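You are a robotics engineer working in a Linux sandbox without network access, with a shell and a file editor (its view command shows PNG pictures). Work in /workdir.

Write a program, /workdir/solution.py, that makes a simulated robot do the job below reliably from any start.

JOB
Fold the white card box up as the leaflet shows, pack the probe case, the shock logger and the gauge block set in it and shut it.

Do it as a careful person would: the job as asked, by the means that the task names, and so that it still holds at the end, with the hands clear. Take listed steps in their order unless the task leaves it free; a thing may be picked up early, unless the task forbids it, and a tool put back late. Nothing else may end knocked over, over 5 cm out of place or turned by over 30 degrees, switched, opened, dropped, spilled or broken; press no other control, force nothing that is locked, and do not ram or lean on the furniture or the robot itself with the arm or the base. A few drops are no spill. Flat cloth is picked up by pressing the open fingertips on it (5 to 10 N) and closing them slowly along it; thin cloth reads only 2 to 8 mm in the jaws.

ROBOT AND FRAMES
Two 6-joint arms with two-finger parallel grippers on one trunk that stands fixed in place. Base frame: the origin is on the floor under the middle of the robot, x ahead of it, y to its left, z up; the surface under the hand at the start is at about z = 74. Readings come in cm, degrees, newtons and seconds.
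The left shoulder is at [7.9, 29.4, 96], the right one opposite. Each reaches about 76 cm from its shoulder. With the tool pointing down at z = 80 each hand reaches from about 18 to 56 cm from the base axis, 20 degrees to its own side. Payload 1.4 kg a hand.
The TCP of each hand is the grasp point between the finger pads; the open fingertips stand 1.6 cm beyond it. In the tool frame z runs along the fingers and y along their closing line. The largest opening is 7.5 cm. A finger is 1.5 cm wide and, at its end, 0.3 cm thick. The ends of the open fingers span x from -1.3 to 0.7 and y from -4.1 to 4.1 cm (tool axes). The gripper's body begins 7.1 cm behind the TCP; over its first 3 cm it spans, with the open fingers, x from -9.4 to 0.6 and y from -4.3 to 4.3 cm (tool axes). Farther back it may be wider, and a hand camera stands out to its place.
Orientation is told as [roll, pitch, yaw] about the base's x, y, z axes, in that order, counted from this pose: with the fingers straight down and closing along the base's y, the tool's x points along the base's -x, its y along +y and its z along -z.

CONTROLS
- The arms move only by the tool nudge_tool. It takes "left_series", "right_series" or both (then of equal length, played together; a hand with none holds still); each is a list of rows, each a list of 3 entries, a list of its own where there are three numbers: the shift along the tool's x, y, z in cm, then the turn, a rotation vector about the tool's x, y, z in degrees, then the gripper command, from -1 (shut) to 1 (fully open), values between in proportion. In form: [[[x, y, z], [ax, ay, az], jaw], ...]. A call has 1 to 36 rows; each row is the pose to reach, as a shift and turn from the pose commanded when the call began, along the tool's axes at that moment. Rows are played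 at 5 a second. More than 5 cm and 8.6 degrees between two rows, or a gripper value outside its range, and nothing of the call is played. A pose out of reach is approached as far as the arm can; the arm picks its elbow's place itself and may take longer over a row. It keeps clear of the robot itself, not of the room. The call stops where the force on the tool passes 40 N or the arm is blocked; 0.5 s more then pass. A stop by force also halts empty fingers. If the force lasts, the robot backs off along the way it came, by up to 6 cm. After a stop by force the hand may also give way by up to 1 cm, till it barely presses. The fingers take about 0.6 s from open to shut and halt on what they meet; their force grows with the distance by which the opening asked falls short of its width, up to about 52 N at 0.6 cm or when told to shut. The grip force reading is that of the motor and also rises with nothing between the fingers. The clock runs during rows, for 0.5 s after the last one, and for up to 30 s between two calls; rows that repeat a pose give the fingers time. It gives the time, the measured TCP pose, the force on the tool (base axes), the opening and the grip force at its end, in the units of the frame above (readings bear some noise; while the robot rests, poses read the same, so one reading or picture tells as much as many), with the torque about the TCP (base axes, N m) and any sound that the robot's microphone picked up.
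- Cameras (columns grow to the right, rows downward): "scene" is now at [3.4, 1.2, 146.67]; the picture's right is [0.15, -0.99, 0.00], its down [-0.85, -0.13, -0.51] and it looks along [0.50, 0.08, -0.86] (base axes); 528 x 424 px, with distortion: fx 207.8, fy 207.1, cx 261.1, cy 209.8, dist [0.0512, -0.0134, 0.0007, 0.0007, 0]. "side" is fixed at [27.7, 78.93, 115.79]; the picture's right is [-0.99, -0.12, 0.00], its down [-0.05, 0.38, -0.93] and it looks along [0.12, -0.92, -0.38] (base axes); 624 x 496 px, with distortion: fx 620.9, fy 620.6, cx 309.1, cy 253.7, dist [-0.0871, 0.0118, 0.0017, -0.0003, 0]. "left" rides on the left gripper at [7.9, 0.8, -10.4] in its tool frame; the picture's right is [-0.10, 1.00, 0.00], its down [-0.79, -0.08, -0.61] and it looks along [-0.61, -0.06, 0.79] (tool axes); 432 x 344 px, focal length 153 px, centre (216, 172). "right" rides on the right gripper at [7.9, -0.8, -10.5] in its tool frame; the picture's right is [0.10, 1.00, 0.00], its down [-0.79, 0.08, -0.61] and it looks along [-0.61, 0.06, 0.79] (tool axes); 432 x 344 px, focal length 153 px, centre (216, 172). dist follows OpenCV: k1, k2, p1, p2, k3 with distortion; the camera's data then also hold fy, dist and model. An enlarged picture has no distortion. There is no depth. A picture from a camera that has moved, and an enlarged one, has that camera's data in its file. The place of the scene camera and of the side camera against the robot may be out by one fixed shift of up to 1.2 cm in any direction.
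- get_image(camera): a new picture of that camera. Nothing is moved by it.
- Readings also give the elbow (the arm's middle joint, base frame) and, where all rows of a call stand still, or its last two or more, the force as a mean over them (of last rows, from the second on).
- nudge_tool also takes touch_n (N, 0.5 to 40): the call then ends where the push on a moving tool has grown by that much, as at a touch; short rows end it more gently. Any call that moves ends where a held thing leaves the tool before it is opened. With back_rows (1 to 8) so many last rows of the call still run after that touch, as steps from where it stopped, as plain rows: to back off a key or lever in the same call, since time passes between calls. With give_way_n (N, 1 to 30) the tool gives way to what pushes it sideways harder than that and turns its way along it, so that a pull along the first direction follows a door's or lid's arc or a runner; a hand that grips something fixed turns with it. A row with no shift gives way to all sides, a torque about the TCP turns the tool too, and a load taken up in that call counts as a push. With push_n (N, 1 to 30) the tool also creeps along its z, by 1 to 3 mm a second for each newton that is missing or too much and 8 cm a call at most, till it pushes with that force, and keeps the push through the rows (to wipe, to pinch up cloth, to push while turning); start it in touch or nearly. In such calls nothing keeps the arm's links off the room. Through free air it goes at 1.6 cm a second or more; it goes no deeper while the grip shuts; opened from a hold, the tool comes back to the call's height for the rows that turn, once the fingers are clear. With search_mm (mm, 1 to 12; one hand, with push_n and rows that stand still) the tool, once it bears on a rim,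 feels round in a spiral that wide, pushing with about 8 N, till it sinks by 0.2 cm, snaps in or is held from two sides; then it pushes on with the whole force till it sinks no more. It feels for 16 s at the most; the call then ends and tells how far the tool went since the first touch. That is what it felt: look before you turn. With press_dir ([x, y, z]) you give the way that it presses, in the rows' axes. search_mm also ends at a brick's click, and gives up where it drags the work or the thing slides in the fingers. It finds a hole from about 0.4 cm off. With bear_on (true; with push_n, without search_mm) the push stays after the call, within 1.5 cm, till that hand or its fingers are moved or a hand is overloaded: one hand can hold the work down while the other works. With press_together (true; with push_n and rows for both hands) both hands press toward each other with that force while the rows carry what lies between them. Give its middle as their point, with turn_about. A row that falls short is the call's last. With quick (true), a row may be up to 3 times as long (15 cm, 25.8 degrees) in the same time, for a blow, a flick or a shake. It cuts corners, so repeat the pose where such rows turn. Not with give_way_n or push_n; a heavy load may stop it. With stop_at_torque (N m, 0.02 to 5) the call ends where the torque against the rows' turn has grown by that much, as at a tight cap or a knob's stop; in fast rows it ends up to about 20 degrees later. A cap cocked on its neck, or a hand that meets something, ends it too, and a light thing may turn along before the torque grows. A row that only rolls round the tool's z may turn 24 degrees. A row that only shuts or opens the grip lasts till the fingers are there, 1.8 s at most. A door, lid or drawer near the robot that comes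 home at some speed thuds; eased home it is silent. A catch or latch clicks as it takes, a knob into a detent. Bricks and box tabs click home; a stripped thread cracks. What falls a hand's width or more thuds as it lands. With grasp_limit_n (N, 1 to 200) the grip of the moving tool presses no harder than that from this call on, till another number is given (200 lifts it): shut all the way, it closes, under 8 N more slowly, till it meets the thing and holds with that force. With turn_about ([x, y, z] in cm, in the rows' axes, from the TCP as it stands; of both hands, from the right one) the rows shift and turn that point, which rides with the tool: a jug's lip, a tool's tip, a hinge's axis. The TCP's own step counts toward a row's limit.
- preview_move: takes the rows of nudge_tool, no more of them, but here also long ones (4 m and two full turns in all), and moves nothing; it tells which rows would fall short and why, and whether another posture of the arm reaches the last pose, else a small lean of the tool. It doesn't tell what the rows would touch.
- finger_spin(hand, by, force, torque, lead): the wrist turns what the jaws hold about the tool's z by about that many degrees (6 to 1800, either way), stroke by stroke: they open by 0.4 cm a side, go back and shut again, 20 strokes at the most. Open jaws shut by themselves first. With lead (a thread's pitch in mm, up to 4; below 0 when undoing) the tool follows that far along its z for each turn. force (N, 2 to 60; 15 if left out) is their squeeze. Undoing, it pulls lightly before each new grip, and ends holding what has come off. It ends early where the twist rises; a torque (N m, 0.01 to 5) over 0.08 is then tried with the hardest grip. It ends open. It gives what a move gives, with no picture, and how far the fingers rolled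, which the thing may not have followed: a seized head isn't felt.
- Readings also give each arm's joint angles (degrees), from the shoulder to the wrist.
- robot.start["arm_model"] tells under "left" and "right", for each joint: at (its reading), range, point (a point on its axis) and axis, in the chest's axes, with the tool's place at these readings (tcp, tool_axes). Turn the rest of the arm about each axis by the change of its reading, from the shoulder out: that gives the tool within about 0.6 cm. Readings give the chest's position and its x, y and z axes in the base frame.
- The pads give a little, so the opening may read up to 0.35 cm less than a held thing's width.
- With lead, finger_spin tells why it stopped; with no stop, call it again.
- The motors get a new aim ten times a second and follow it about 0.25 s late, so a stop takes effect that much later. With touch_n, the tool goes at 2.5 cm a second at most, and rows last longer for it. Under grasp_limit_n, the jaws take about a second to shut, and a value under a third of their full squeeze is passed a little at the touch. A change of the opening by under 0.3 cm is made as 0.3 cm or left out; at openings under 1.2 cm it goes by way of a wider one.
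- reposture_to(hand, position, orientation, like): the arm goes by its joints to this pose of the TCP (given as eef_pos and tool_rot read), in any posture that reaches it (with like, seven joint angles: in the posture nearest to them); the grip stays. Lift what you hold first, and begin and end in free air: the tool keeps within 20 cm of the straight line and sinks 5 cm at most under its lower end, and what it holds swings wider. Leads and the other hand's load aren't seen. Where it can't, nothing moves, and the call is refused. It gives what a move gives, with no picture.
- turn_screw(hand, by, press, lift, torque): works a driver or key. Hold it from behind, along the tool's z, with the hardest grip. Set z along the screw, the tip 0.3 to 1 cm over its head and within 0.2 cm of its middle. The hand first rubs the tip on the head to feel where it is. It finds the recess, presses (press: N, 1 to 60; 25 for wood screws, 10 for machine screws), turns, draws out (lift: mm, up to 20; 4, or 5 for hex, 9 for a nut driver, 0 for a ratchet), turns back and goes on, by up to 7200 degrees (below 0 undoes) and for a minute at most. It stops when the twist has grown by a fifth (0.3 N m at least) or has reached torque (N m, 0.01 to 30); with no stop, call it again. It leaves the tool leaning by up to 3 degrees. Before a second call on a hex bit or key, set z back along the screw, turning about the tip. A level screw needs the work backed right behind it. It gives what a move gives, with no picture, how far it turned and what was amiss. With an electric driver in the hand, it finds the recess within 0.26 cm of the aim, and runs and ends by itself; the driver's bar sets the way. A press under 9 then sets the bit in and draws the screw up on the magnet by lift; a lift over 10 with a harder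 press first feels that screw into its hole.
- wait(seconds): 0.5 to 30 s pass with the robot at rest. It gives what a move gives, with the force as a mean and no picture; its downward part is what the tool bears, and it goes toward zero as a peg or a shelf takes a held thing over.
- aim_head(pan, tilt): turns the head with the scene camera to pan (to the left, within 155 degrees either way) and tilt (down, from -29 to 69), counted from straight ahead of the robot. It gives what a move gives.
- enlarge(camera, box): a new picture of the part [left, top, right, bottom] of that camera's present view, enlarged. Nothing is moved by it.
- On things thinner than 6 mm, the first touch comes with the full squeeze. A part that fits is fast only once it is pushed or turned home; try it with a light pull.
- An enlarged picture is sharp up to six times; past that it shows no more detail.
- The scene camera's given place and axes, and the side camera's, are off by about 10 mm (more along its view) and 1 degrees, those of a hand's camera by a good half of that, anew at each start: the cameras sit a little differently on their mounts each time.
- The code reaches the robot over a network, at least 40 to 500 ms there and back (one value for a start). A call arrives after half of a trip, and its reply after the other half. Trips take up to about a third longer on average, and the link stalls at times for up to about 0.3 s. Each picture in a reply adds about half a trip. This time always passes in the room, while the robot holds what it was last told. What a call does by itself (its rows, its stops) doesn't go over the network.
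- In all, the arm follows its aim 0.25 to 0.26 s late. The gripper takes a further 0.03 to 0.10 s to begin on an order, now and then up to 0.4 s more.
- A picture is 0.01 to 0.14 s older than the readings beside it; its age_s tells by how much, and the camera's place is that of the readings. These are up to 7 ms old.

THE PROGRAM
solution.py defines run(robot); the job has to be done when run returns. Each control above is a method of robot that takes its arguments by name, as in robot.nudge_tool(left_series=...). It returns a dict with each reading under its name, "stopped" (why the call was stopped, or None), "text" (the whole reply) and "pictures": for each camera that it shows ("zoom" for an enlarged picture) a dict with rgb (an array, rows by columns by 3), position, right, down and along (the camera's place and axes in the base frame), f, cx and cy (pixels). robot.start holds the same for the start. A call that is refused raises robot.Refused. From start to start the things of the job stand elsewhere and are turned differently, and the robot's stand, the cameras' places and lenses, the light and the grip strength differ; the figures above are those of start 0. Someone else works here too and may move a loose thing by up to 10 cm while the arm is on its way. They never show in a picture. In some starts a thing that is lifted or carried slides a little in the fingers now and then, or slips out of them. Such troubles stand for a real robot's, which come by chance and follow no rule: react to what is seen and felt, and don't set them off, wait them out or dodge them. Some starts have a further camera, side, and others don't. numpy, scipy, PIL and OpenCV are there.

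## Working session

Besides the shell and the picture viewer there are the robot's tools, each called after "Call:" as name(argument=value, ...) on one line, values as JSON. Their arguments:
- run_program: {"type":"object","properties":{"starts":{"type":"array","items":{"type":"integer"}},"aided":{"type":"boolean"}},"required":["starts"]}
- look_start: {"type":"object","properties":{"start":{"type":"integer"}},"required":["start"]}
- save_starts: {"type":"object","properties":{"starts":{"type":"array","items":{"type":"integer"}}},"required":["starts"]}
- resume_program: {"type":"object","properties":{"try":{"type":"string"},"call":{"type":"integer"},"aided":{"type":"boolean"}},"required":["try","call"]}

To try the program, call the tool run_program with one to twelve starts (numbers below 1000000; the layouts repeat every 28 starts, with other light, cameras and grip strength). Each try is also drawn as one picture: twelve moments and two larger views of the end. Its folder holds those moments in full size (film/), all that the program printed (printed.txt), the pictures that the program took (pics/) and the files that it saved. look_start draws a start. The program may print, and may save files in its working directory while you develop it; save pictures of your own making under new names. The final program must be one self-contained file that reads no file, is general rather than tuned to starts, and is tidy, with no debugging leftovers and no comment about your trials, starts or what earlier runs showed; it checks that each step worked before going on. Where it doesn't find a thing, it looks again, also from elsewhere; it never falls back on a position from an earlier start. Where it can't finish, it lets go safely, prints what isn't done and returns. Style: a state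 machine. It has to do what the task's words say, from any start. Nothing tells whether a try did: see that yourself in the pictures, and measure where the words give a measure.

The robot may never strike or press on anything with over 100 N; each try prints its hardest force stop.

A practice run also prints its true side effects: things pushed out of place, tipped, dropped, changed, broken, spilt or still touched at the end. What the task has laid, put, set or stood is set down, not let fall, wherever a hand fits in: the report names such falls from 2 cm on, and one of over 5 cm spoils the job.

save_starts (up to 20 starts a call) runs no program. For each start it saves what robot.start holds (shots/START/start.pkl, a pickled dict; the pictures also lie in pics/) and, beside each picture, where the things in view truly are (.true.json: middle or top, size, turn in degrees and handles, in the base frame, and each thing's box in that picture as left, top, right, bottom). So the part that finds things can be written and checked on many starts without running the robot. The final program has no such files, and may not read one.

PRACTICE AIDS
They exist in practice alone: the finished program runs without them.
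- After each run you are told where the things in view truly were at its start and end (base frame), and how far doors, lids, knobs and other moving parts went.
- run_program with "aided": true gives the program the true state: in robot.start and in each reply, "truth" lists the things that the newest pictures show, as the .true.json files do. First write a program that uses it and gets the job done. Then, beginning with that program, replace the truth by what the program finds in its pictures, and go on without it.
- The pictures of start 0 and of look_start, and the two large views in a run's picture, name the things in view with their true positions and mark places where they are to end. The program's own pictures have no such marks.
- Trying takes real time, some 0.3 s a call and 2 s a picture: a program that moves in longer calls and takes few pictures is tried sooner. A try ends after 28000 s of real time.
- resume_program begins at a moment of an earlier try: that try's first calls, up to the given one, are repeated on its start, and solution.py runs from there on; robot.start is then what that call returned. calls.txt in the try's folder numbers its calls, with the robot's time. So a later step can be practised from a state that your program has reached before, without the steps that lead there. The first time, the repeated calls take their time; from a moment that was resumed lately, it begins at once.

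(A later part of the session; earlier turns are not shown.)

```bash
cd /workdir && cat src/c_vision.py
```

```text
# ---------------------------------------------------------------- pictures

def camera_pose(picture):
    u, _, v = np.linalg.svd(np.array([picture["right"], picture["down"], picture["along"]]).T)
    return rigid(u @ v, picture["position"])


class View:
    """One pinhole picture. `tone` holds the logarithms of its brightness and its blueness."""

    def __init__(self, picture):
        self.rgb = np.asarray(picture["rgb"]).astype(np.float32)
        self.f, self.centre = picture["f"], vec(picture["cx"], picture["cy"]) - 0.5
        self.reported = camera_pose(picture)
        smooth = cv2.GaussianBlur(self.rgb, (0, 0), 0.5)
        self.light = smooth.mean(axis=2)
        self.tone = np.dstack([np.log(self.light + 8), 2.5 * np.log((smooth[..., 2] + 8) / (smooth[..., 0] + 8))])
        self.usable = np.zeros(self.light.shape, np.uint8)
        self.usable[3:-3, 3:-3] = 1
        self.panels = list(PANELS)

    def project(self, camera, points):
        """Pixels and depths of points given in the frame that `camera` is given in."""
        local = (np.asarray(points, float) - camera[:3, 3]) @ camera[:3, :3]
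        depth = np.maximum(local[..., 2], 1e-3)
        return self.centre + self.f * local[..., :2] / depth[..., None], local[..., 2]

    def rays(self, camera, pixels):
        flat = (np.asarray(pixels, float) - self.centre) / self.f
        return np.concatenate([flat, np.ones(flat.shape[:-1] + (1,))], axis=-1) @ camera[:3, :3].T

    def hide(self, camera, hull):
        """Mark the picture of a convex body as unusable."""
        pixels, depth = self.project(camera, hull)
        if np.all(depth > 0.5):
            outline = cv2.convexHull(np.clip(pixels, -4000, 4000).round().astype(np.int32))
            cv2.fillConvexPoly(self.usable, outline, 0)
            cv2.polylines(self.usable, [outline], True, 0, 5)

    @staticmethod
    def sample(image, pixels):
        pixels = pixels.astype(np.float32)
        return cv2.remap(image, pixels[..., 0], pixels[..., 1], cv2.INTER_LINEAR, borderValue=0)


def hand_hulls(opening):
    """Convex bodies (tool frame) that cover the fingers and the gripper's body."""
    half = max(4.5, opening / 2 + 2.7)
    hulls = [np.array([(x, y, z) for x, z in ((-0.5, -5.6), (-9.6, -4.2), (-9.6, -9), (-1.5, -9))
                       for y in (-half, half)])]
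    for s in (1, -1):
        sections = ((0.7, 1.7, 0.35), (-0.6, 1.7, 0.35), (0.7, -5.6, 2.5), (-9.4, -4.2, 1.0), (-6, -5.6, 2.5))
        hulls.append(np.array([(x, s * (opening / 2 + t), z) for x, z, thick in sections for t in (0, thick)]))
    return hulls


WRIST_HULLS = [np.array([(x, y, z) for x in xs for y in (-half, half) for z in zs])
               for xs, half, zs in (((-8, 0), 4, (-9, -24)), ((0, 10), 2, (-10.5, -14)))]


class Edges:
    """The card's outlines as one picture should show them, matched across each edge."""

    STEP = 2 / 3
    HALF = 6
    SAMPLES = edge_samples(0.55)

    def __init__(self, view, camera, angles, reach, only):
        chosen = np.isin(self.SAMPLES[0], only)
        names, points, ways = (a[chosen] for a in self.SAMPLES)
        poses = panel_poses(angles)
        for name in set(names):
            own, pose = names == name, poses[name]
            points[own, 2] = CARD * (apply(inverse(pose), camera[:3, 3])[2] > CARD / 2)
            points[own], ways[own] = apply(pose, points[own]), ways[own] @ pose[:3, :3].T
        pixels, depth = view.project(camera, points)
        along = view.project(camera, points + 0.1 * ways)[0] - pixels
        length = np.linalg.norm(along, axis=1)
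        normals = np.c_[along[:, 1], -along[:, 0]] / np.maximum(length, 1e-9)[:, None]
        across = self.STEP * np.arange(-self.HALF, self.HALF + 1) + 0.02
        strips = pixels[:, None] + across[:, None] * normals[:, None]
        keep = np.flatnonzero((depth > 2) & (length > 0.12) & view.sample(view.usable, strips).all(axis=1))
        met, tone = cast(poses, camera[:3, 3], view.rays(camera, strips[keep]).reshape(-1, 3))
        met, tone = met.reshape(-1, len(across)), tone.reshape(-1, len(across), 2)
        contrast = np.linalg.norm(np.ptp(tone[:, self.HALF - 2:self.HALF + 3], axis=1), axis=1)
        seen = (met[:, self.HALF] > depth[keep] - 0.5) & (contrast > 0.25)
        keep, pattern = keep[seen], tone[seen]
        self.names, self.points, self.pixels = names[keep], points[keep], pixels[keep]
        self.normals, self.depth = normals[keep], depth[keep]
        plain = (pattern[..., 0].max(axis=1) < -0.2) & ~np.all(pattern == np.float32(CUT_TONE), axis=2).any(axis=1)
        self.weights = np.minimum(1.0, length[keep] * 4) * np.where(plain, 0.4, 1.0)
        self.reach = int(reach / self.STEP)
        self.scores = np.zeros((len(keep), 2 * self.reach + 1), np.float32)
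        if len(keep):
            self.polarity = 2 * (pattern[:, :3, 0].mean(axis=1) - pattern[:, -3:, 0].mean(axis=1))
            self.match(view, cv2.GaussianBlur(pattern, (7, 1), 1.2, borderType=cv2.BORDER_REPLICATE))

    def match(self, view, pattern):
        """Score from 0 to 1 of each edge point for each shift along its normal."""
        across = self.STEP * np.arange(-self.HALF - self.reach, self.HALF + self.reach + 1)
        strips = self.pixels[:, None] + across[:, None] * self.normals[:, None]
        along = self.normals[:, None, ::-1] * (1.5, -1.5)

        def windows(profiles):
            return np.lib.stride_tricks.sliding_window_view(profiles, pattern.shape[1], axis=1)

        tone = windows(sum(view.sample(view.tone, strips + k * along) for k in (-1, 0, 1)) / 3)
        pattern = pattern - pattern.mean(axis=1, keepdims=True)
        energy = np.sum(pattern ** 2, axis=1)[:, None] + 1e-6
        total = energy.sum(axis=2)
        response = np.einsum("nsck,nkc->nsc", tone, pattern)
        likeness = response / np.sqrt(energy * pattern.shape[1]) / (tone.std(axis=3) + 0.012)
        self.response = response.sum(axis=2) / total
        self.weights = self.weights * np.clip(total[:, 0] / 1.2, 0.2, 1)
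        self.scores = (np.clip(np.sum(likeness * energy, axis=2) / total, 0, 1) ** 2
                       * np.clip((self.response - 0.15) / 0.3, 0, 1)
                       * windows(view.sample(view.usable, strips)).all(axis=2))

    def best(self, spread):
        """The likeliest shift (pixels) of each point within about `spread`, and its score."""
        shifts = self.STEP * np.arange(-self.reach, self.reach + 1)
        rows = np.arange(len(self.scores))
        k = np.clip((self.scores * np.exp(-0.5 * (shifts / spread) ** 2)).argmax(axis=1), 2, len(shifts) - 3)
        k += np.argmax([self.response[rows, k + d] for d in (-1, 0, 1)], axis=0) - 1
        a, b, c = (self.response[rows, k + d] for d in (-1, 0, 1))
        fine = np.clip(0.5 * (c - a) / np.maximum(2 * b - a - c, 1e-6), -1, 1)
        return shifts[k] + self.STEP * fine, self.scores[rows, k]

    def agreement(self):
        """Score of each point where the model has it."""
        return self.scores[:, self.reach - 1:self.reach + 2].max(axis=1)


class Estimate:
    """Kalman estimate of the box's place, its crease angles and the errors of the arms' joints."""

    BOX = np.arange(3)
    ANGLE = {name: 3 + i for i, name in enumerate(HINGES)}
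    ERROR = {"left": np.arange(17, 23), "right": np.arange(23, 29)}
    BLOOM = 29
    JOINT_ERROR = vec(0.7, 1.0, 1.0, 2.5, 2.5, 2.5)

    def __init__(self):
        self.mean = np.zeros(30)
        self.cov = np.diag(np.r_[[0.1] * 3, [0.3] * 14, self.JOINT_ERROR, self.JOINT_ERROR, 0.3] ** 2)
        self.slack = np.zeros(3)  # how far the box may have slid since it was last seen
        self.doubtful = set()  # creases that were worked on since then
        self.random = np.random.default_rng(0)

    def box(self, mean=None):
        x, y, yaw = (self.mean if mean is None else mean)[self.BOX]
        return planar(x, y, TABLE, yaw)

    def angles(self, mean=None):
        return {name: (self.mean if mean is None else mean)[i] for name, i in self.ANGLE.items()}

    def loosen(self, indices, spread):
        self.cov[indices, indices] += np.square(spread)

    def expect(self, name, angle, spread):
        i = self.ANGLE[name]
        self.mean[i], self.cov[i, :], self.cov[:, i] = angle, 0, 0
        self.cov[i, i] = spread ** 2
        self.doubtful.discard(name)

    def trusted(self):
        return [name for name in PANELS if not self.doubtful.intersection(lineage(name))]

    def edges(self, view, mean, reach, only=None):
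        camera = view.locate(mean[self.ERROR[view.source]])[0]
        return Edges(view, inverse(self.box(mean)) @ camera, self.angles(mean), reach, only or view.panels)

    def jacobian(self, view, mean, edges):
        """Pixels that each edge point moves along its normal for a unit of each unknown."""
        camera, twists = view.locate(mean[self.ERROR[view.source]])
        box, degree = self.box(mean), np.pi / 180
        points = apply(box, edges.points)
        flat = (edges.pixels - view.centre) / view.f
        pull = np.c_[edges.normals, -np.sum(edges.normals * flat, axis=1)] @ camera[:3, :3].T
        pull *= (view.f / edges.depth)[:, None]
        wrench = np.c_[pull, np.cross(points, pull)]
        jac = np.zeros((len(points), len(mean)))
        jac[:, :2] = pull[:, :2]
        jac[:, 2] = wrench @ twist(box[:3, 3], UP) * degree
        poses = panel_poses(self.angles(mean))
        for name, i in self.ANGLE.items():
            point, axis = crease(name)
            pose = box @ poses[name]
            rides = np.isin(edges.names, riders(name))
            jac[rides, i] = wrench[rides] @ twist(apply(pose, point), pose[:3, :3] @ axis) * degree
        jac[:, self.ERROR[view.source]] = -wrench @ twists.T
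        jac[:, self.BLOOM] = edges.polarity
        return jac

    def search(self, view, mean, cov, reach=24):
        """Coarse fit: draw states from the prior and keep narrowing on those that score best."""
        edges = self.edges(view, mean, reach)
        if len(edges.names) < 20:
            return mean
        values, vectors = np.linalg.eigh(cov)
        root = vectors * np.sqrt(np.maximum(values, 0))
        jac = self.jacobian(view, mean, edges) @ root / edges.STEP
        _, strength, ways = np.linalg.svd(jac, full_matrices=False)
        ways = ways[strength > 0.7 * np.sqrt(len(jac))]
        if not len(ways):
            return mean
        jac, rows = (jac @ ways.T).astype(np.float32), np.arange(len(jac))
        centre, shape = np.zeros(len(ways)), np.eye(len(ways))
        for blur in (5.0, 4.0, 3.0, 2.0, 1.5):
            scores = cv2.GaussianBlur(edges.scores, (31, 1), blur, borderType=cv2.BORDER_CONSTANT)
            scores[:, [0, -1]] = 0
            draws = centre + self.random.standard_normal((800, len(ways))) @ shape.T
            index = np.clip(draws.astype(np.float32) @ jac.T + edges.reach + 0.5, 0, 2 * edges.reach)
            total = scores[rows, index.astype(int)] @ edges.weights - 0.25 * np.sum(draws ** 2, axis=1)
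            elite = draws[np.argsort(-total)[:30]]
            centre = elite.mean(axis=0)
            shape = np.linalg.cholesky(0.9 * np.cov(elite.T).reshape(shape.shape) + 0.1 * shape @ shape.T)
        return mean + root @ ways.T @ centre

    def refine(self, view, mean, prior, cov, spreads=(6.0, 3.0, 1.5, 1.0)):
        """Robust least squares from `mean` on. Gives the state, its covariance and the last edges."""
        information = np.linalg.inv(cov)
        for spread in spreads:
            edges = self.edges(view, mean, 2 * spread + 2)
            if len(edges.names) < 20:
                return prior, cov, edges
            jac = self.jacobian(view, mean, edges)
            shifts, scores = edges.best(spread * 1.5)
            step = np.zeros(len(mean))
            for _ in range(5):
                weights = 0.5 * edges.weights * scores / (1 + ((shifts - jac @ step) / (0.6 * spread)) ** 2) ** 2
                normal = information + jac.T @ (weights[:, None] * jac)
                step = np.linalg.solve(normal, jac.T @ (weights * shifts) + information @ (prior - mean))
            mean = mean + step
        return mean, np.linalg.inv(normal), edges

    def scan(self, view, mean, unknown):
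        """The angles of some creases, out of those to be tried, at which their panels match the picture best.

        An ear that is turned in is seen almost edge on and has few edges to show, so it gets a start."""
        def score(angles):
            trial = mean.copy()
            trial[[self.ANGLE[name] for name in unknown]] = angles
            edges = self.edges(view, trial, 2, [panel for name in unknown for panel in riders(name)])
            turned_in = any("ear" in name and angle > 70 for name, angle in zip(unknown, angles))
            return np.sum(edges.weights * (edges.agreement() - 0.3)) + 4 * turned_in

        return dict(zip(unknown, max(itertools.product(*unknown.values()), key=score)))

    def widened(self, factor):
        cov = self.cov.copy()
        cov[self.BOX, self.BOX] += (factor * self.slack) ** 2
        return cov

    def place(self, view):
        """Fit the view's panels; where the box may have slid, try other places until one fits."""
        around = [(np.cos(a), np.sin(a)) for a in np.arange(8) * np.pi / 4]
        offsets = [(0, 0)] + [(r * x, r * y) for r in (2.5, 5.0) for x, y in around if self.slack[0] > 0.4]
        best = (-np.inf, 0.0, self.mean)
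        for offset in offsets:
            mean = self.mean.copy()
            mean[:2] += self.slack[:2] * offset
            mean, _, edges = self.refine(view, self.search(view, mean, self.widened(1)), self.mean, self.widened(3))
            share, amount = merit(edges)
            if share * amount > best[0]:
                best = (share * amount, share, mean)
            if best[1] > 0.8 and best[0] > 50:
                break
        return best[2]

    def fit(self, view, unknown):
        """The merit of a fit to a picture, the new estimate that it gives, and how far that is from this one."""
        new = copy.deepcopy(self)
        new.doubtful |= set(unknown)
        view.panels = new.trusted()
        mean = new.place(view)
        for name, angle in new.scan(view, mean, unknown).items() if unknown else ():
            new.expect(name, angle, 6.0)
            mean[self.ANGLE[name]] = angle
        view.panels = new.trusted()
        prior, own = new.widened(3), np.r_[self.BOX, self.ERROR[view.source]]
        new.mean, new.cov, edges = new.refine(view, mean, new.mean, prior, (4.0, 2.5, 1.5, 1.0) if unknown else (1.5, 1.0))
        new.slack = np.zeros(3)
        step = (new.mean - self.mean)[own]
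        return merit(edges)[0], new, step @ np.linalg.solve(prior[np.ix_(own, own)], step)

    def updated(self, view, unknown):
        """The merit and the new estimate for a picture, if need be of a blank that was moved."""
        share, new, surprise = self.fit(view, unknown)
        if (share < 0.82 or surprise > 10) and self.slack[0] < 1.5:
            loose = copy.copy(self)
            loose.slack = vec(1.5, 1.5, 4)
            moved = loose.fit(view, unknown)
            if moved[0] > max(0.65, share + (0.08 if surprise < 10 else -0.02)):
                return moved[:2]
        return share, new


def twist(point, axis):
    """Motion of a unit turn (one radian) about an axis through a point."""
    return np.r_[np.cross(point, axis), axis]


def merit(edges):
    """Share of the expected edges that the picture bears out, and their amount."""
    found = np.sum(edges.weights * (edges.agreement() > 0.35))
    return found / (np.sum(edges.weights) + 5.0), found


def finger_apex(opening, s):
    """The corner of a fingertip (tool frame) that stands out in the hand's own camera."""
    return vec(0.5, s * (opening / 2 + 0.12), 1.6)


def find_apex(view, mount, opening, s):
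    """Pixel of the end of one dark finger against a lighter ground, or None."""
    apex = finger_apex(opening, s)
    (guess, behind), depth = view.project(mount, [apex, apex + vec(-0.5, s * 0.12, -1.0)])
    forward = unit(guess - behind)
    scale = view.f / depth[0]
    a, b = np.meshgrid(np.arange(-1.3, 1.3, 0.02), np.arange(-1.6, 1.4, 0.02))
    pixels = guess + scale * (b[..., None] * forward + a[..., None] * vec(forward[1], -forward[0]))
    patch = view.sample(view.light, pixels)
    dark, ground = np.percentile(patch[:25], 10), np.percentile(patch[-50:], 30)
    if ground < 1.6 * dark + 10:
        return None
    _, labels = cv2.connectedComponents((patch < (dark + ground) / 2 + 3).astype(np.uint8))
    sizes = np.bincount(labels[:10].ravel(), minlength=2)
    rows, columns = np.nonzero(labels == 1 + sizes[1:].argmax())
    if len(rows) < 300 or rows.max() > len(patch) - 5:
        return None
    end = rows >= rows.max() - 6
    return pixels[rows.max(), int(round(columns[end].mean()))]


def mount_shift(sightings):
    """Shift of a hand camera in the tool frame that brings the fingertips to where they are seen."""
    rows, sides = [], []
    for view, mount, apex, pixel in sightings:
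        ray = unit(view.rays(mount, pixel))
        rows.append(np.eye(3) - np.outer(ray, ray))
        sides.append(rows[-1] @ (apex - mount[:3, 3]))
    rows, sides = np.vstack(rows + [0.05 * np.eye(3)]), np.concatenate(sides + [np.zeros(3)])
    shift = np.linalg.lstsq(rows, sides, rcond=None)[0]
    return shift, np.abs(rows @ shift - sides)[:-3].max()
```

```bash
cd /workdir && cat src/c_world.py src/d_rig.py
```

```text
# ---------------------------------------------------------------- the table from above

GOODS = {"gauge block set": (7.0, 4.6, 1.9), "shock logger": (7.5, 4.2, 2.0), "probe case": (11.5, 3.4, 2.0)}


def goods_masks(rgb):
    """Where a picture shows the colour of each of the goods, once its colour cast is taken out."""
    pixels = rgb[::3, ::3].reshape(-1, 3) + 1
    pixels = pixels[(pixels.min(axis=1) > 90) & (pixels.max(axis=1) < 250)]
    white = np.ones(3, np.float32)
    if len(pixels) > 100:
        warmth = np.log(pixels[:, 0] / pixels[:, 2])
        grey = pixels[np.abs(warmth - np.percentile(warmth[warmth > -0.2], 15)) < 0.06]
        white = np.median(grey / grey[:, 1:2], axis=0).astype(np.float32)
    hue, saturation, value = cv2.split(cv2.cvtColor(cv2.GaussianBlur(rgb, (0, 0), 0.6) / white, cv2.COLOR_RGB2HSV))
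    strong = saturation * value > 16
    blue = (np.abs(hue - 220) < 24) & (saturation > 0.22)
    return {"gauge block set": strong & (np.abs(wrap(hue + 2)) < 14) & (saturation > 0.22),
            "shock logger": strong & (hue > 41) & (hue < 75) & (saturation > 0.22),
            "probe case": spread_from(strong & blue, blue & (saturation * value > 7))}


def spread_from(seeds, mask):
    """The connected parts of a mask that hold some of the seeds."""
    count, labels = cv2.connectedComponents(cv2.morphologyEx(mask.astype(np.uint8), cv2.MORPH_OPEN, disc(1)))
    return (np.bincount(labels[seeds], minlength=count) > 10)[labels] & (labels > 0)


def disc(cells):
    return cv2.getStructuringElement(cv2.MORPH_ELLIPSE, (2 * cells + 1, 2 * cells + 1))


def depth_in(mask):
    return np.minimum(cv2.distanceTransform(mask.astype(np.uint8), cv2.DIST_L2, 5), 100)


def slab_corners(angles):
    """The corners of each convex piece of the card, in the box frame."""
    poses = panel_poses(angles)
    return [apply(poses[piece.panel], np.c_[piece.corners, np.full(len(piece.corners), CARD)]) for piece in PIECES]


class Plan:
    """A picture of the head camera redrawn on a grid of the table's plane, and sorted into wood and pale."""

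    CELL = 0.4
    ORIGIN = vec(4.0, -76.0)
    SHAPE = (210, 340)

    def __init__(self, view):
        camera = view.reported
        self.view, self.eye = view, camera[:3, 3]
        self.offset = np.zeros(2)
        grid = self.ORIGIN + self.CELL * np.stack(np.indices(self.SHAPE), axis=-1)
        pixels = view.project(camera, np.dstack([grid, np.full(self.SHAPE, TABLE)]))[0]
        self.rgb = view.sample(cv2.GaussianBlur(view.rgb, (0, 0), 0.8), pixels)
        self.seen = view.sample(view.usable, pixels) > 0
        r, g, b = self.rgb.transpose(2, 0, 1)
        warmth, hue = np.log((r + 3) / (b + 3)), (g - b) / np.maximum(r - b, 1)
        sample = self.seen & (np.abs(grid - (42, -15)) < (16, 40)).all(axis=2) & (r > 60)
        if sample.sum() < 500:
            raise Trouble("the table is not in view")
        sample &= warmth > np.percentile(warmth[sample], 85) - 0.15
        typical, bright = np.median(warmth[sample]), np.median(r[sample])
        self.wood = self.seen & (np.abs(warmth - typical - 0.06) < 0.24) & (hue > 0.3) & (r > 0.42 * bright)
        self.pale = self.seen & (warmth < typical - 0.2) & (warmth > typical - 0.7) & (r > 0.7 * bright)

    def cells(self, points):
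        return (np.asarray(points)[..., :2] - self.ORIGIN) / self.CELL

    def shadow(self, box, angles):
        """Outlines (in cells) on the table's plane of what the card hides from the camera."""
        outlines = []
        for corners in slab_corners(angles):
            ray = apply(box, corners) - self.eye
            outlines.append(self.cells(self.eye + ray * (TABLE - self.eye[2]) / ray[:, 2:]))
        return outlines

    @staticmethod
    def draw(outlines, shape):
        image = np.zeros(shape, np.uint8)
        for outline in outlines:
            cv2.fillConvexPoly(image, np.round(16 * outline[:, ::-1]).astype(np.int32), 1, shift=4)
        return image

    def find(self, angles, near, radius, turn):
        """A score up to 1, and the place (x, y, yaw) round `near` at which the blank's outline has it."""
        half, best = 100, (-np.inf, None)
        evidence = np.pad(np.float32(0.5 * (self.pale * 1.0 + self.seen) - 1.5 * self.wood), half)
        close = np.linalg.norm(np.stack(np.indices(self.SHAPE), axis=-1) - self.cells(near), axis=2) < radius / self.CELL
        for yaw in near[2] + np.arange(-turn, turn + 1, 3.0):
            box = planar(near[0], near[1], TABLE, yaw)
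            inside = self.draw([cells - self.cells(near) + half for cells in self.shadow(box, angles)],
                               (2 * half + 1,) * 2)
            ring = cv2.dilate(inside, disc(4)) - inside
            pattern = (0.5 * inside / inside.sum() - 0.5 * ring / ring.sum()).astype(np.float32)
            _, score, _, (j, i) = cv2.minMaxLoc(close * cv2.matchTemplate(evidence, pattern, cv2.TM_CCORR))
            if score > best[0]:
                best = (score, np.r_[self.ORIGIN + self.CELL * vec(i, j), yaw])
        return best

    def chart(self, box, angles):
        """Measure for each cell how far it is from the tray, from other things and from the table's edge."""
        card = cv2.dilate(self.draw(self.shadow(box, angles), self.SHAPE), disc(2)) > 0
        wood = cv2.morphologyEx(self.wood.astype(np.uint8), cv2.MORPH_OPEN, disc(2))
        _, labels, stats, _ = cv2.connectedComponentsWithStats(wood | card)
        own = wood & (labels == 1 + stats[1:, cv2.CC_STAT_AREA].argmax())
        top = cv2.fillConvexPoly(np.zeros(self.SHAPE, np.uint8), cv2.convexHull(cv2.findNonZero(own)), 1)
        things = cv2.erode(top, disc(3)) & ~self.wood & ~card & self.seen
        things = cv2.morphologyEx(things, cv2.MORPH_OPEN, disc(2))
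        _, labels = cv2.connectedComponents(things)
        coloured = np.any(list(goods_masks(self.rgb).values()), axis=0) & (things > 0)
        tray = np.isin(labels, np.flatnonzero(np.bincount(labels[coloured], minlength=1) > 40)).astype(np.uint8)
        if tray.any():
            corners = cv2.boxPoints(cv2.minAreaRect(cv2.findNonZero(tray)))
            cv2.fillConvexPoly(tray, corners.round().astype(np.int32), 1)
        self.maps = {name: self.CELL * (depth_in(free) - depth_in(~free))
                     for name, free in (("tray", tray == 0), ("tall", (things == 0) | (tray > 0)), ("edge", top > 0))}

    def clearance(self, name, points):
        cells = self.cells(points[..., :2] + self.offset).round().astype(int)
        cells = np.clip(cells, 0, np.array(self.SHAPE) - 1)
        return self.maps[name][cells[..., 0], cells[..., 1]]

    def goods(self):
        """The places of those of the goods that the picture shows."""
        places = {name: sight_goods(self.view, self.view.reported, name) for name in GOODS}
        return {name: place - (*self.offset, 0) for name, place in places.items() if place is not None}


def on_level(view, camera, pixels, height):
    """Where the rays through these pixels come down to a height."""
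    rays = view.rays(camera, pixels)
    return camera[:3, 3] + rays * (height - camera[2, 3]) / np.minimum(rays[:, 2:], -0.01)


def sight_goods(view, camera, name):
    """Place (x, y, azimuth) of one of the goods lying flat, from the outline of its colour; or None.

    Glare may cut the colour into patches, so those that lie close together count as one."""
    mask = cv2.morphologyEx(goods_masks(view.rgb)[name].astype(np.uint8) & view.usable, cv2.MORPH_CLOSE, disc(3))
    _, labels, stats, middles = cv2.connectedComponentsWithStats(cv2.morphologyEx(mask, cv2.MORPH_OPEN, disc(1)))
    size, areas = np.array(GOODS[name]), stats[1:, cv2.CC_STAT_AREA]
    middles = on_level(view, camera, middles[1:], TABLE + CARD + size[2])
    corners = (np.array(list(np.ndindex(2, 2, 2))) - (0.5, 0.5, 0)) * size
    ways = np.array([heading(azimuth)[:2] for azimuth in range(0, 360, 10)])
    free = cv2.erode(view.usable, disc(3))
    for patch in np.argsort(-areas)[:3]:
        near = (np.linalg.norm(middles - middles[patch], axis=1) < 0.9 * size[0]) & (areas > 0.03 * areas[patch])
        hull = cv2.convexHull(cv2.findNonZero(np.isin(labels, 1 + np.flatnonzero(near)).astype(np.uint8)))[:, 0]
        if view.rays(camera, hull)[:, 2].max() > -0.1:
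            continue
        top = on_level(view, camera, hull, TABLE + CARD + size[2])
        centre, sides, turn = cv2.minAreaRect(top[:, :2].astype(np.float32))
        farthest = hull[(hull @ ways.T).argmax(axis=0)]
        open_ways = free[farthest[:, 1], farthest[:, 0]] > 0
        scale = view.f / np.linalg.norm(top.mean(axis=0) - camera[:3, 3])

        def misfit(place):
            pixels = view.project(camera, apply(planar(place[0], place[1], TABLE + CARD, place[2]), corners))[0]
            beyond = ((pixels @ ways.T).max(axis=0) - np.sum(farthest * ways, axis=1) - 0.5) / scale
            return np.where(open_ways, beyond, np.minimum(beyond, 0))

        fit = least_squares(misfit, [*centre, turn + 90 * (sides[1] > sides[0])], loss="soft_l1", f_scale=0.15)
        if open_ways.mean() > 0.4 and np.abs(fit.fun).mean() < 0.6:
            return fit.x
    return None


# ---------------------------------------------------------------- the robot

HANDS = ("left", "right")
OTHER = {"left": "right", "right": "left"}
PARKED = {"left": (22, 46, 100), "right": (18, -54, 100)}
GIVE = vec(0.75, 0.75, 0.72, 4.0, 4.0, 4.0)  # degrees that each soft joint yields to 1 N m


class Arm:
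    """What is known of one arm: its kinematics, its last command and its camera's mount."""

    def __init__(self, name, start):
        self.name = name
        chest = rigid(np.array(start["chest axes"]).T, start["chest position"])
        self.chain = Chain(start["arm_model"][name], chest)
        self.note(start)
        self.mount, self.mount_shift = inverse(self.pose) @ camera_pose(start["pictures"][name]), np.zeros(3)
        self.calibrated = False
        self.command, self.asked, self.load = self.pose, self.opening, np.zeros(3)
        self.seen_at = self.q

    def note(self, reply):
        self.pose = from_reading(reply[self.name + "_eef_pos"], reply[self.name + "_tool_rot"])
        rough = np.array(reply[self.name + "_joint angles"])[Chain.JOINTS]
        self.q = self.chain.solve(self.pose, rough, limited=False)[0]
        self.opening = reply[self.name + "_gripper_width"]
        self.grip = reply[self.name + "_finger_force"]
        self.force = np.array(reply.get(self.name + "_mean force", reply[self.name + "_wrist_force"]))

    def gave_up(self):
        """Whether a hand that should press hard does not: the robot drops its commands after an overload."""
        return self.load @ self.load > 100 and -self.force @ self.load < 0.25 * self.load @ self.load


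class Rig:
    """Moves the hands in the box's frame and keeps the estimate up to date from their cameras."""

    FOUND = 0.4  # least merit of a picture that counts

    def __init__(self, robot):
        self.robot = robot
        self.arms = {hand: Arm(hand, robot.start) for hand in HANDS}
        self.estimate = Estimate()
        self.plan = None
        self.clicks = 0
        self.pans = itertools.cycle((-5, -12, 2))

    def call(self, control, **arguments):
        try:
            reply = getattr(self.robot, control)(**arguments)
        except self.robot.Refused as refusal:
            raise Trouble("the robot refused: %s" % refusal) from refusal
        if "left_eef_pos" in reply:
            for arm in self.arms.values():
                arm.note(reply)
        self.clicks += sum(sounds.count("click") for sounds in re.findall(r"heard:(.*)", reply["text"]))
        return reply

    def wait(self, seconds):
        self.call("wait", seconds=seconds)

    def box(self):
        return self.estimate.box()

    def angle(self, name):
        return self.estimate.angles()[name]

    def error(self, hand):
        return self.estimate.mean[Estimate.ERROR[hand]]

    def tool(self, hand):
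        """True pose of a tool in the base frame."""
        arm = self.arms[hand]
        return arm.chain.forward(arm.q + self.error(hand))[0]

    def local(self, hand):
        return inverse(self.box()) @ self.tool(hand)

    def bearing(self, hand, point):
        """Azimuth and distance from a point to an arm's base, in the box frame."""
        way = apply(inverse(self.box()), self.arms[hand].chain.points[0]) - point
        return azimuth_of(way), np.hypot(way[0], way[1])

    # -- seeing

    def hand_view(self, hand, picture):
        arm, other, view = self.arms[hand], self.arms[OTHER[hand]], View(picture)
        view.source = hand
        view.mount = rigid(None, arm.mount_shift) @ arm.mount
        arm.pose = view.reported @ inverse(arm.mount)
        arm.q = arm.chain.solve(arm.pose, arm.q, limited=False)[0]
        view.camera = self.tool(hand) @ view.mount
        for hull in hand_hulls(arm.opening):
            view.hide(view.mount, hull)
        for hull in hand_hulls(other.opening) + WRIST_HULLS:
            view.hide(view.camera, apply(self.tool(other.name), hull))
        q = arm.q

        def locate(error):
            tool, points, axes = arm.chain.forward(q + error)
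            return tool @ view.mount, np.radians([twist(p, a) for p, a in zip(points, axes)])

        view.locate = locate
        return view

    def picture(self, hand):
        return self.hand_view(hand, self.call("get_image", camera=hand)["pictures"][hand])

    def overview(self):
        """The whole work place through the head camera, with both arms out of the way; each time from another angle."""
        self.park(*HANDS)
        self.call("aim_head", pan=next(self.pans), tilt=58)
        view = View(self.call("get_image", camera="scene")["pictures"]["scene"])
        pixels = view.project(view.reported, [(x, y, TABLE) for x in (18, 72) for y in (-58, 42)])[0]
        pixels = np.clip(pixels, 0, view.light.shape[::-1]).astype(int)
        box = [*pixels.min(axis=0).tolist(), *pixels.max(axis=0).tolist()]
        return View(self.call("enlarge", camera="scene", box=box)["pictures"]["zoom"])

    def calibrate(self, hand):
        """Try to find where a hand's camera sits, from the fingertips in its own picture."""
        arm, sightings = self.arms[hand], []
        view = self.hand_view(hand, self.call("enlarge", camera=hand, box=[136, 96, 296, 224])["pictures"]["zoom"])
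        for s in (1, -1):
            pixel = find_apex(view, view.mount, arm.opening, s)
            if pixel is None:
                return
            sightings.append((view, view.mount, finger_apex(arm.opening, s), pixel))
        shift, misfit = mount_shift(sightings)
        if misfit < 0.08:
            arm.mount_shift, arm.calibrated = shift, True

    def fresh_view(self, hand):
        """A new picture; the errors of the joints may have changed with the way that they went since the last."""
        arm, view = self.arms[hand], self.picture(hand)
        travel = np.abs(arm.q - arm.seen_at).max()
        self.estimate.loosen(Estimate.ERROR[hand], Estimate.JOINT_ERROR * min(0.3, 0.08 + travel / 200))
        arm.seen_at = arm.q
        goods = np.any(list(goods_masks(view.rgb).values()), axis=0).astype(np.uint8)
        view.usable &= 1 - cv2.dilate(cv2.morphologyEx(goods, cv2.MORPH_OPEN, disc(2)), disc(2))
        return view

    def glance(self, hand, unknown=None):
        """Fit the blank to a new picture and give the merit. `unknown` has the angles to try for some creases.

        A picture that disagrees with the readings is taken again, as the arm may still have been swinging."""
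        for last in (False, True):
            share, estimate = self.estimate.updated(self.fresh_view(hand), unknown or {})
            arm = self.arms[hand]
            seen = arm.chain.forward(arm.q + estimate.mean[Estimate.ERROR[hand]])[0]
            if last or share > 0.6 and gap(seen, self.tool(hand))[1] < 1.2:
                break
            self.wait(0.5)
        if share > self.FOUND:
            self.estimate = estimate
        return share

    def look(self, hand, unknown=None):
        """Like glance, but the blank has to be found."""
        if self.glance(hand, unknown) <= self.FOUND:
            raise Trouble("the box is not where it was")

    def tell(self, hand, names, shapes):
        """Take up that one of several rough sets of crease angles which a new picture bears out, and give its merit."""
        self.wait(0.5)
        view, fits = self.fresh_view(hand), []
        for shape in shapes:
            estimate = copy.deepcopy(self.estimate)
            for name, angle in zip(names, shape):
                estimate.expect(name, angle, 7)
            fits.append(estimate.updated(view, {}))
        share, estimate = max(fits, key=lambda fit: fit[0] + 0.1 * (fit is fits[0]))
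        DBG("tell %s" % np.round([fit[0] for fit in fits], 2))
        if share <= self.FOUND:
            raise Trouble("the box is not where it was")
        self.estimate = estimate
        return share

    def doubt(self, *names):
        self.estimate.doubtful.update(names)

    def doubts(self, name):
        return name in self.estimate.doubtful

    def disturb(self, shift, turn):
        """The box may have slid by about so much, and what stands of it may have given a little."""
        self.estimate.slack = np.hypot(self.estimate.slack, [shift, shift, turn])
        self.estimate.loosen([i for name, i in Estimate.ANGLE.items() if abs(self.angle(name)) > 5], 1.5)

    # -- moving

    def order(self, hand, pose, force=None, point=TIP):
        """The pose to command for a true pose (base frame) at which `point` pushes with `force`.

        At the end of its reach the hand leans a little."""
        arm, tip = self.arms[hand], apply(pose, TIP)
        for lean in (0, 4, -4, 8, -8, 14, -14):
            q, miss = arm.chain.posture(turn_about(tip, np.cross(UP, arm.chain.points[0] - tip), lean) @ pose, arm.q)
            if miss < 0.5:
                break
        else:
            raise Trouble("the %s hand cannot reach %s" % (hand, tip.round()))
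        pose, points, axes = arm.chain.forward(q)
        if force is not None:
            q = q + GIVE * (np.cross(axes, apply(pose, point) - points) @ force) / 100
        return arm.chain.forward(np.clip(q - self.error(hand), *arm.chain.limits.T))[0]

    def arguments(self, rows):
        """Rows of (commanded pose, opening) as the robot takes them."""
        def row(step, opening):
            return [step[:3, 3].tolist(), rotvec(step[:3, :3]).tolist(), float(np.clip(2 * opening / OPEN - 1, -1, 1))]

        return {hand + "_series": [row(inverse(self.arms[hand].command) @ pose, opening) for pose, opening in series[:36]]
                for hand, series in rows.items()}

    def allows(self, rows):
        """Whether the robot expects to get through these rows."""
        return "hand would fall short" not in self.call("preview_move", **self.arguments(rows))["text"]

    def play(self, rows, carrying=False, **options):
        """Play rows of (commanded pose, opening) for one or both hands. True if all were reached.

        A stop also takes the push from a hand that holds the work, so that is taken up again. So are
        the rows, if it was only card that slipped from between the fingers."""
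        idle, whole = [hand for hand in HANDS if hand not in rows], True
        for _ in range(12):
            count = max(len(series) for series in rows.values())
            rows = {hand: series + series[-1:] * (count - len(series)) for hand, series in rows.items()}
            reply = self.call("nudge_tool", **self.arguments(rows), **options)
            halt = re.search(r"stopped in row (\d+)", reply["text"])
            done = int(halt.group(1)) if halt else min(count, 36)
            for hand, series in rows.items():
                self.arms[hand].command, self.arms[hand].asked = series[min(done, count) - 1]
            wanted = {hand: [(arm.command, arm.asked)] for hand, arm in self.arms.items()}
            fell_short = [hand for hand in HANDS if hand + " hand out of reach" in reply["text"]]
            dropped = HANDS if reply["stopped"] or any(self.arms[hand].gave_up() for hand in idle) else fell_short
            for hand in dropped:
                self.arms[hand].command = self.arms[hand].pose
            if dropped and (fell_short or carrying or "left the tool" not in reply["text"]):
                if not (whole and set(idle) & set(dropped)):
                    return False
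                rows, whole = {hand: self.rows(hand, wanted[hand], 4.0) for hand in idle}, False
            elif dropped:
                rows = {hand: self.rows(hand, wanted[hand] + rows.get(hand, [])[done:], 4.0) for hand in HANDS}
            elif done < count:
                rows = {hand: series[done:] for hand, series in rows.items()}
            else:
                return whole
        return False

    def rows(self, hand, waypoints, step):
        """Short rows along straight lines through (commanded pose, opening) waypoints."""
        arm, series = self.arms[hand], []
        last, width = arm.command, arm.asked
        for pose, opening in waypoints:
            opening = width if opening is None else opening
            distance, angle = gap(last, pose)
            count = int(max(1, np.ceil(distance / step), np.ceil(angle / min(8.0, 4 * step))))
            series += [(blend(last, pose, k / count), width + (opening - width) * k / count)
                       for k in range(1, count + 1)]
            last, width = pose, opening
        return series

    def move(self, hand, stops, step=3.0, **options):
        """Move through stops of (true pose in the box frame, opening[, force, point that pushes])."""
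        return self.move_both({hand: stops}, step, **options)

    def move_both(self, stops, step=3.0, **options):
        box, rows = self.box(), {}
        for hand, series in stops.items():
            waypoints = [(self.order(hand, box @ pose, *([box[:3, :3] @ load[0], *load[1:]] if load else [])), opening)
                         for pose, opening, *load in series]
            rows[hand] = self.rows(hand, waypoints, step)
            self.arms[hand].load = box[:3, :3] @ series[-1][2] if series[-1][2:] else np.zeros(3)
        return self.play(rows, **options)

    def journey(self, hand, goal, opening, height, aside=(0, 0, 0)):
        """Rows up to a height, across and down to a pose (base frame), the wrist turning as its joints can."""
        arm, goal = self.arms[hand], self.order(hand, goal)
        arm.load = np.zeros(3)
        if gap(arm.command, arm.pose)[0] > 1.5:
            self.trim(hand)
        start, end = (raised(pose, max(0.0, TABLE + height - apply(pose, TIP)[2]))
                      for pose in (rigid(None, aside) @ arm.pose, goal))
        if gap(start, end)[0] < 6 and gap(start, end)[1] < 30:
            return self.eased(hand, self.rows(hand, [(goal, opening)], 3.0))
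        first = arm.chain.posture(start, arm.q)[0]
        last = arm.chain.posture(end, first)[0]
        waypoints = []
        for share in np.linspace(0, 1, 2 + int(np.abs(last - first).max() / 25)):
            q = first + share * (last - first)
            pose = rigid(arm.chain.forward(q)[0][:3, :3], start[:3, 3] + share * (end - start)[:3, 3])
            q = np.clip(arm.chain.solve(pose, q)[0], *(arm.chain.limits + (2, -2)).T)
            waypoints.append((arm.chain.forward(q)[0], opening if share else None))
        return self.eased(hand, self.rows(hand, waypoints + [(goal, opening)], 4.0))

    def eased(self, hand, rows):
        """The same rows with a gentle end, so that the arm does not swing."""
        before, (goal, opening) = rows[-2][0] if rows[1:] else self.arms[hand].command, rows[-1]
        return rows[:-1] + [(blend(before, goal, share), opening) for share in (0.55, 0.85, 1)]

    def travel(self, hand, pose, opening, height=11.0):
        """Go through free air to a pose in the box frame, and come to rest there."""
        for _ in range(2):
            if self.play({hand: self.journey(hand, self.box() @ pose, opening, height)}, grasp_limit_n=200):
                return self.trim(hand)
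        raise Trouble("the %s hand was held up on its way" % hand)

    def park(self, *hands):
        """Take lifted hands away from each other and out to their sides."""
        goals = {hand: aim(PARKED[hand], -UP, (-1, 0, 0)) for hand in hands}
        for _ in range(2):
            rows = {hand: self.journey(hand, goal, OPEN, 13.0, (0, 7 * np.sign(goal[1, 3]), 0))
                    for hand, goal in goals.items() if gap(self.tool(hand), goal)[0] > 4}
            if not rows or self.play(rows, grasp_limit_n=200):
                return
        raise Trouble("a hand was held up on its way back")

    def let_go(self, hand, opening=None, height=8.0):
        """Take the load off a hand, open it and lift it."""
        pose, opening = self.local(hand), opening or self.arms[hand].opening
        self.move(hand, [(pose, opening)] * 3 + [(raised(pose, height), opening)], 2.0, grasp_limit_n=200)

    def trim(self, hand):
        """In free air the arm rests close to its command: take that for the command."""
        arm = self.arms[hand]
        for last in (False, True):
            lag = arm.chain.solve(arm.command, arm.q, limited=False)[0] - arm.q
            if last or np.abs(lag).max() < 0.6:
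                break
            DBG("lag %s" % lag.round(1), False)
            self.wait(0.5)
        arm.command = arm.chain.forward(arm.q + np.clip(lag, -0.2, 0.2))[0]

    def reaches(self, hand, poses, margin=4.0):
        """Whether an arm can take these poses (base frame) with its joints off their ends."""
        chain, q = self.arms[hand].chain, self.arms[hand].q
        for pose in poses:
            q, miss = chain.posture(pose, q)
            if miss > 0.2 or np.abs(q[:, None] - chain.limits).min() < margin or q[2] < 20:
                return False
        return True
```

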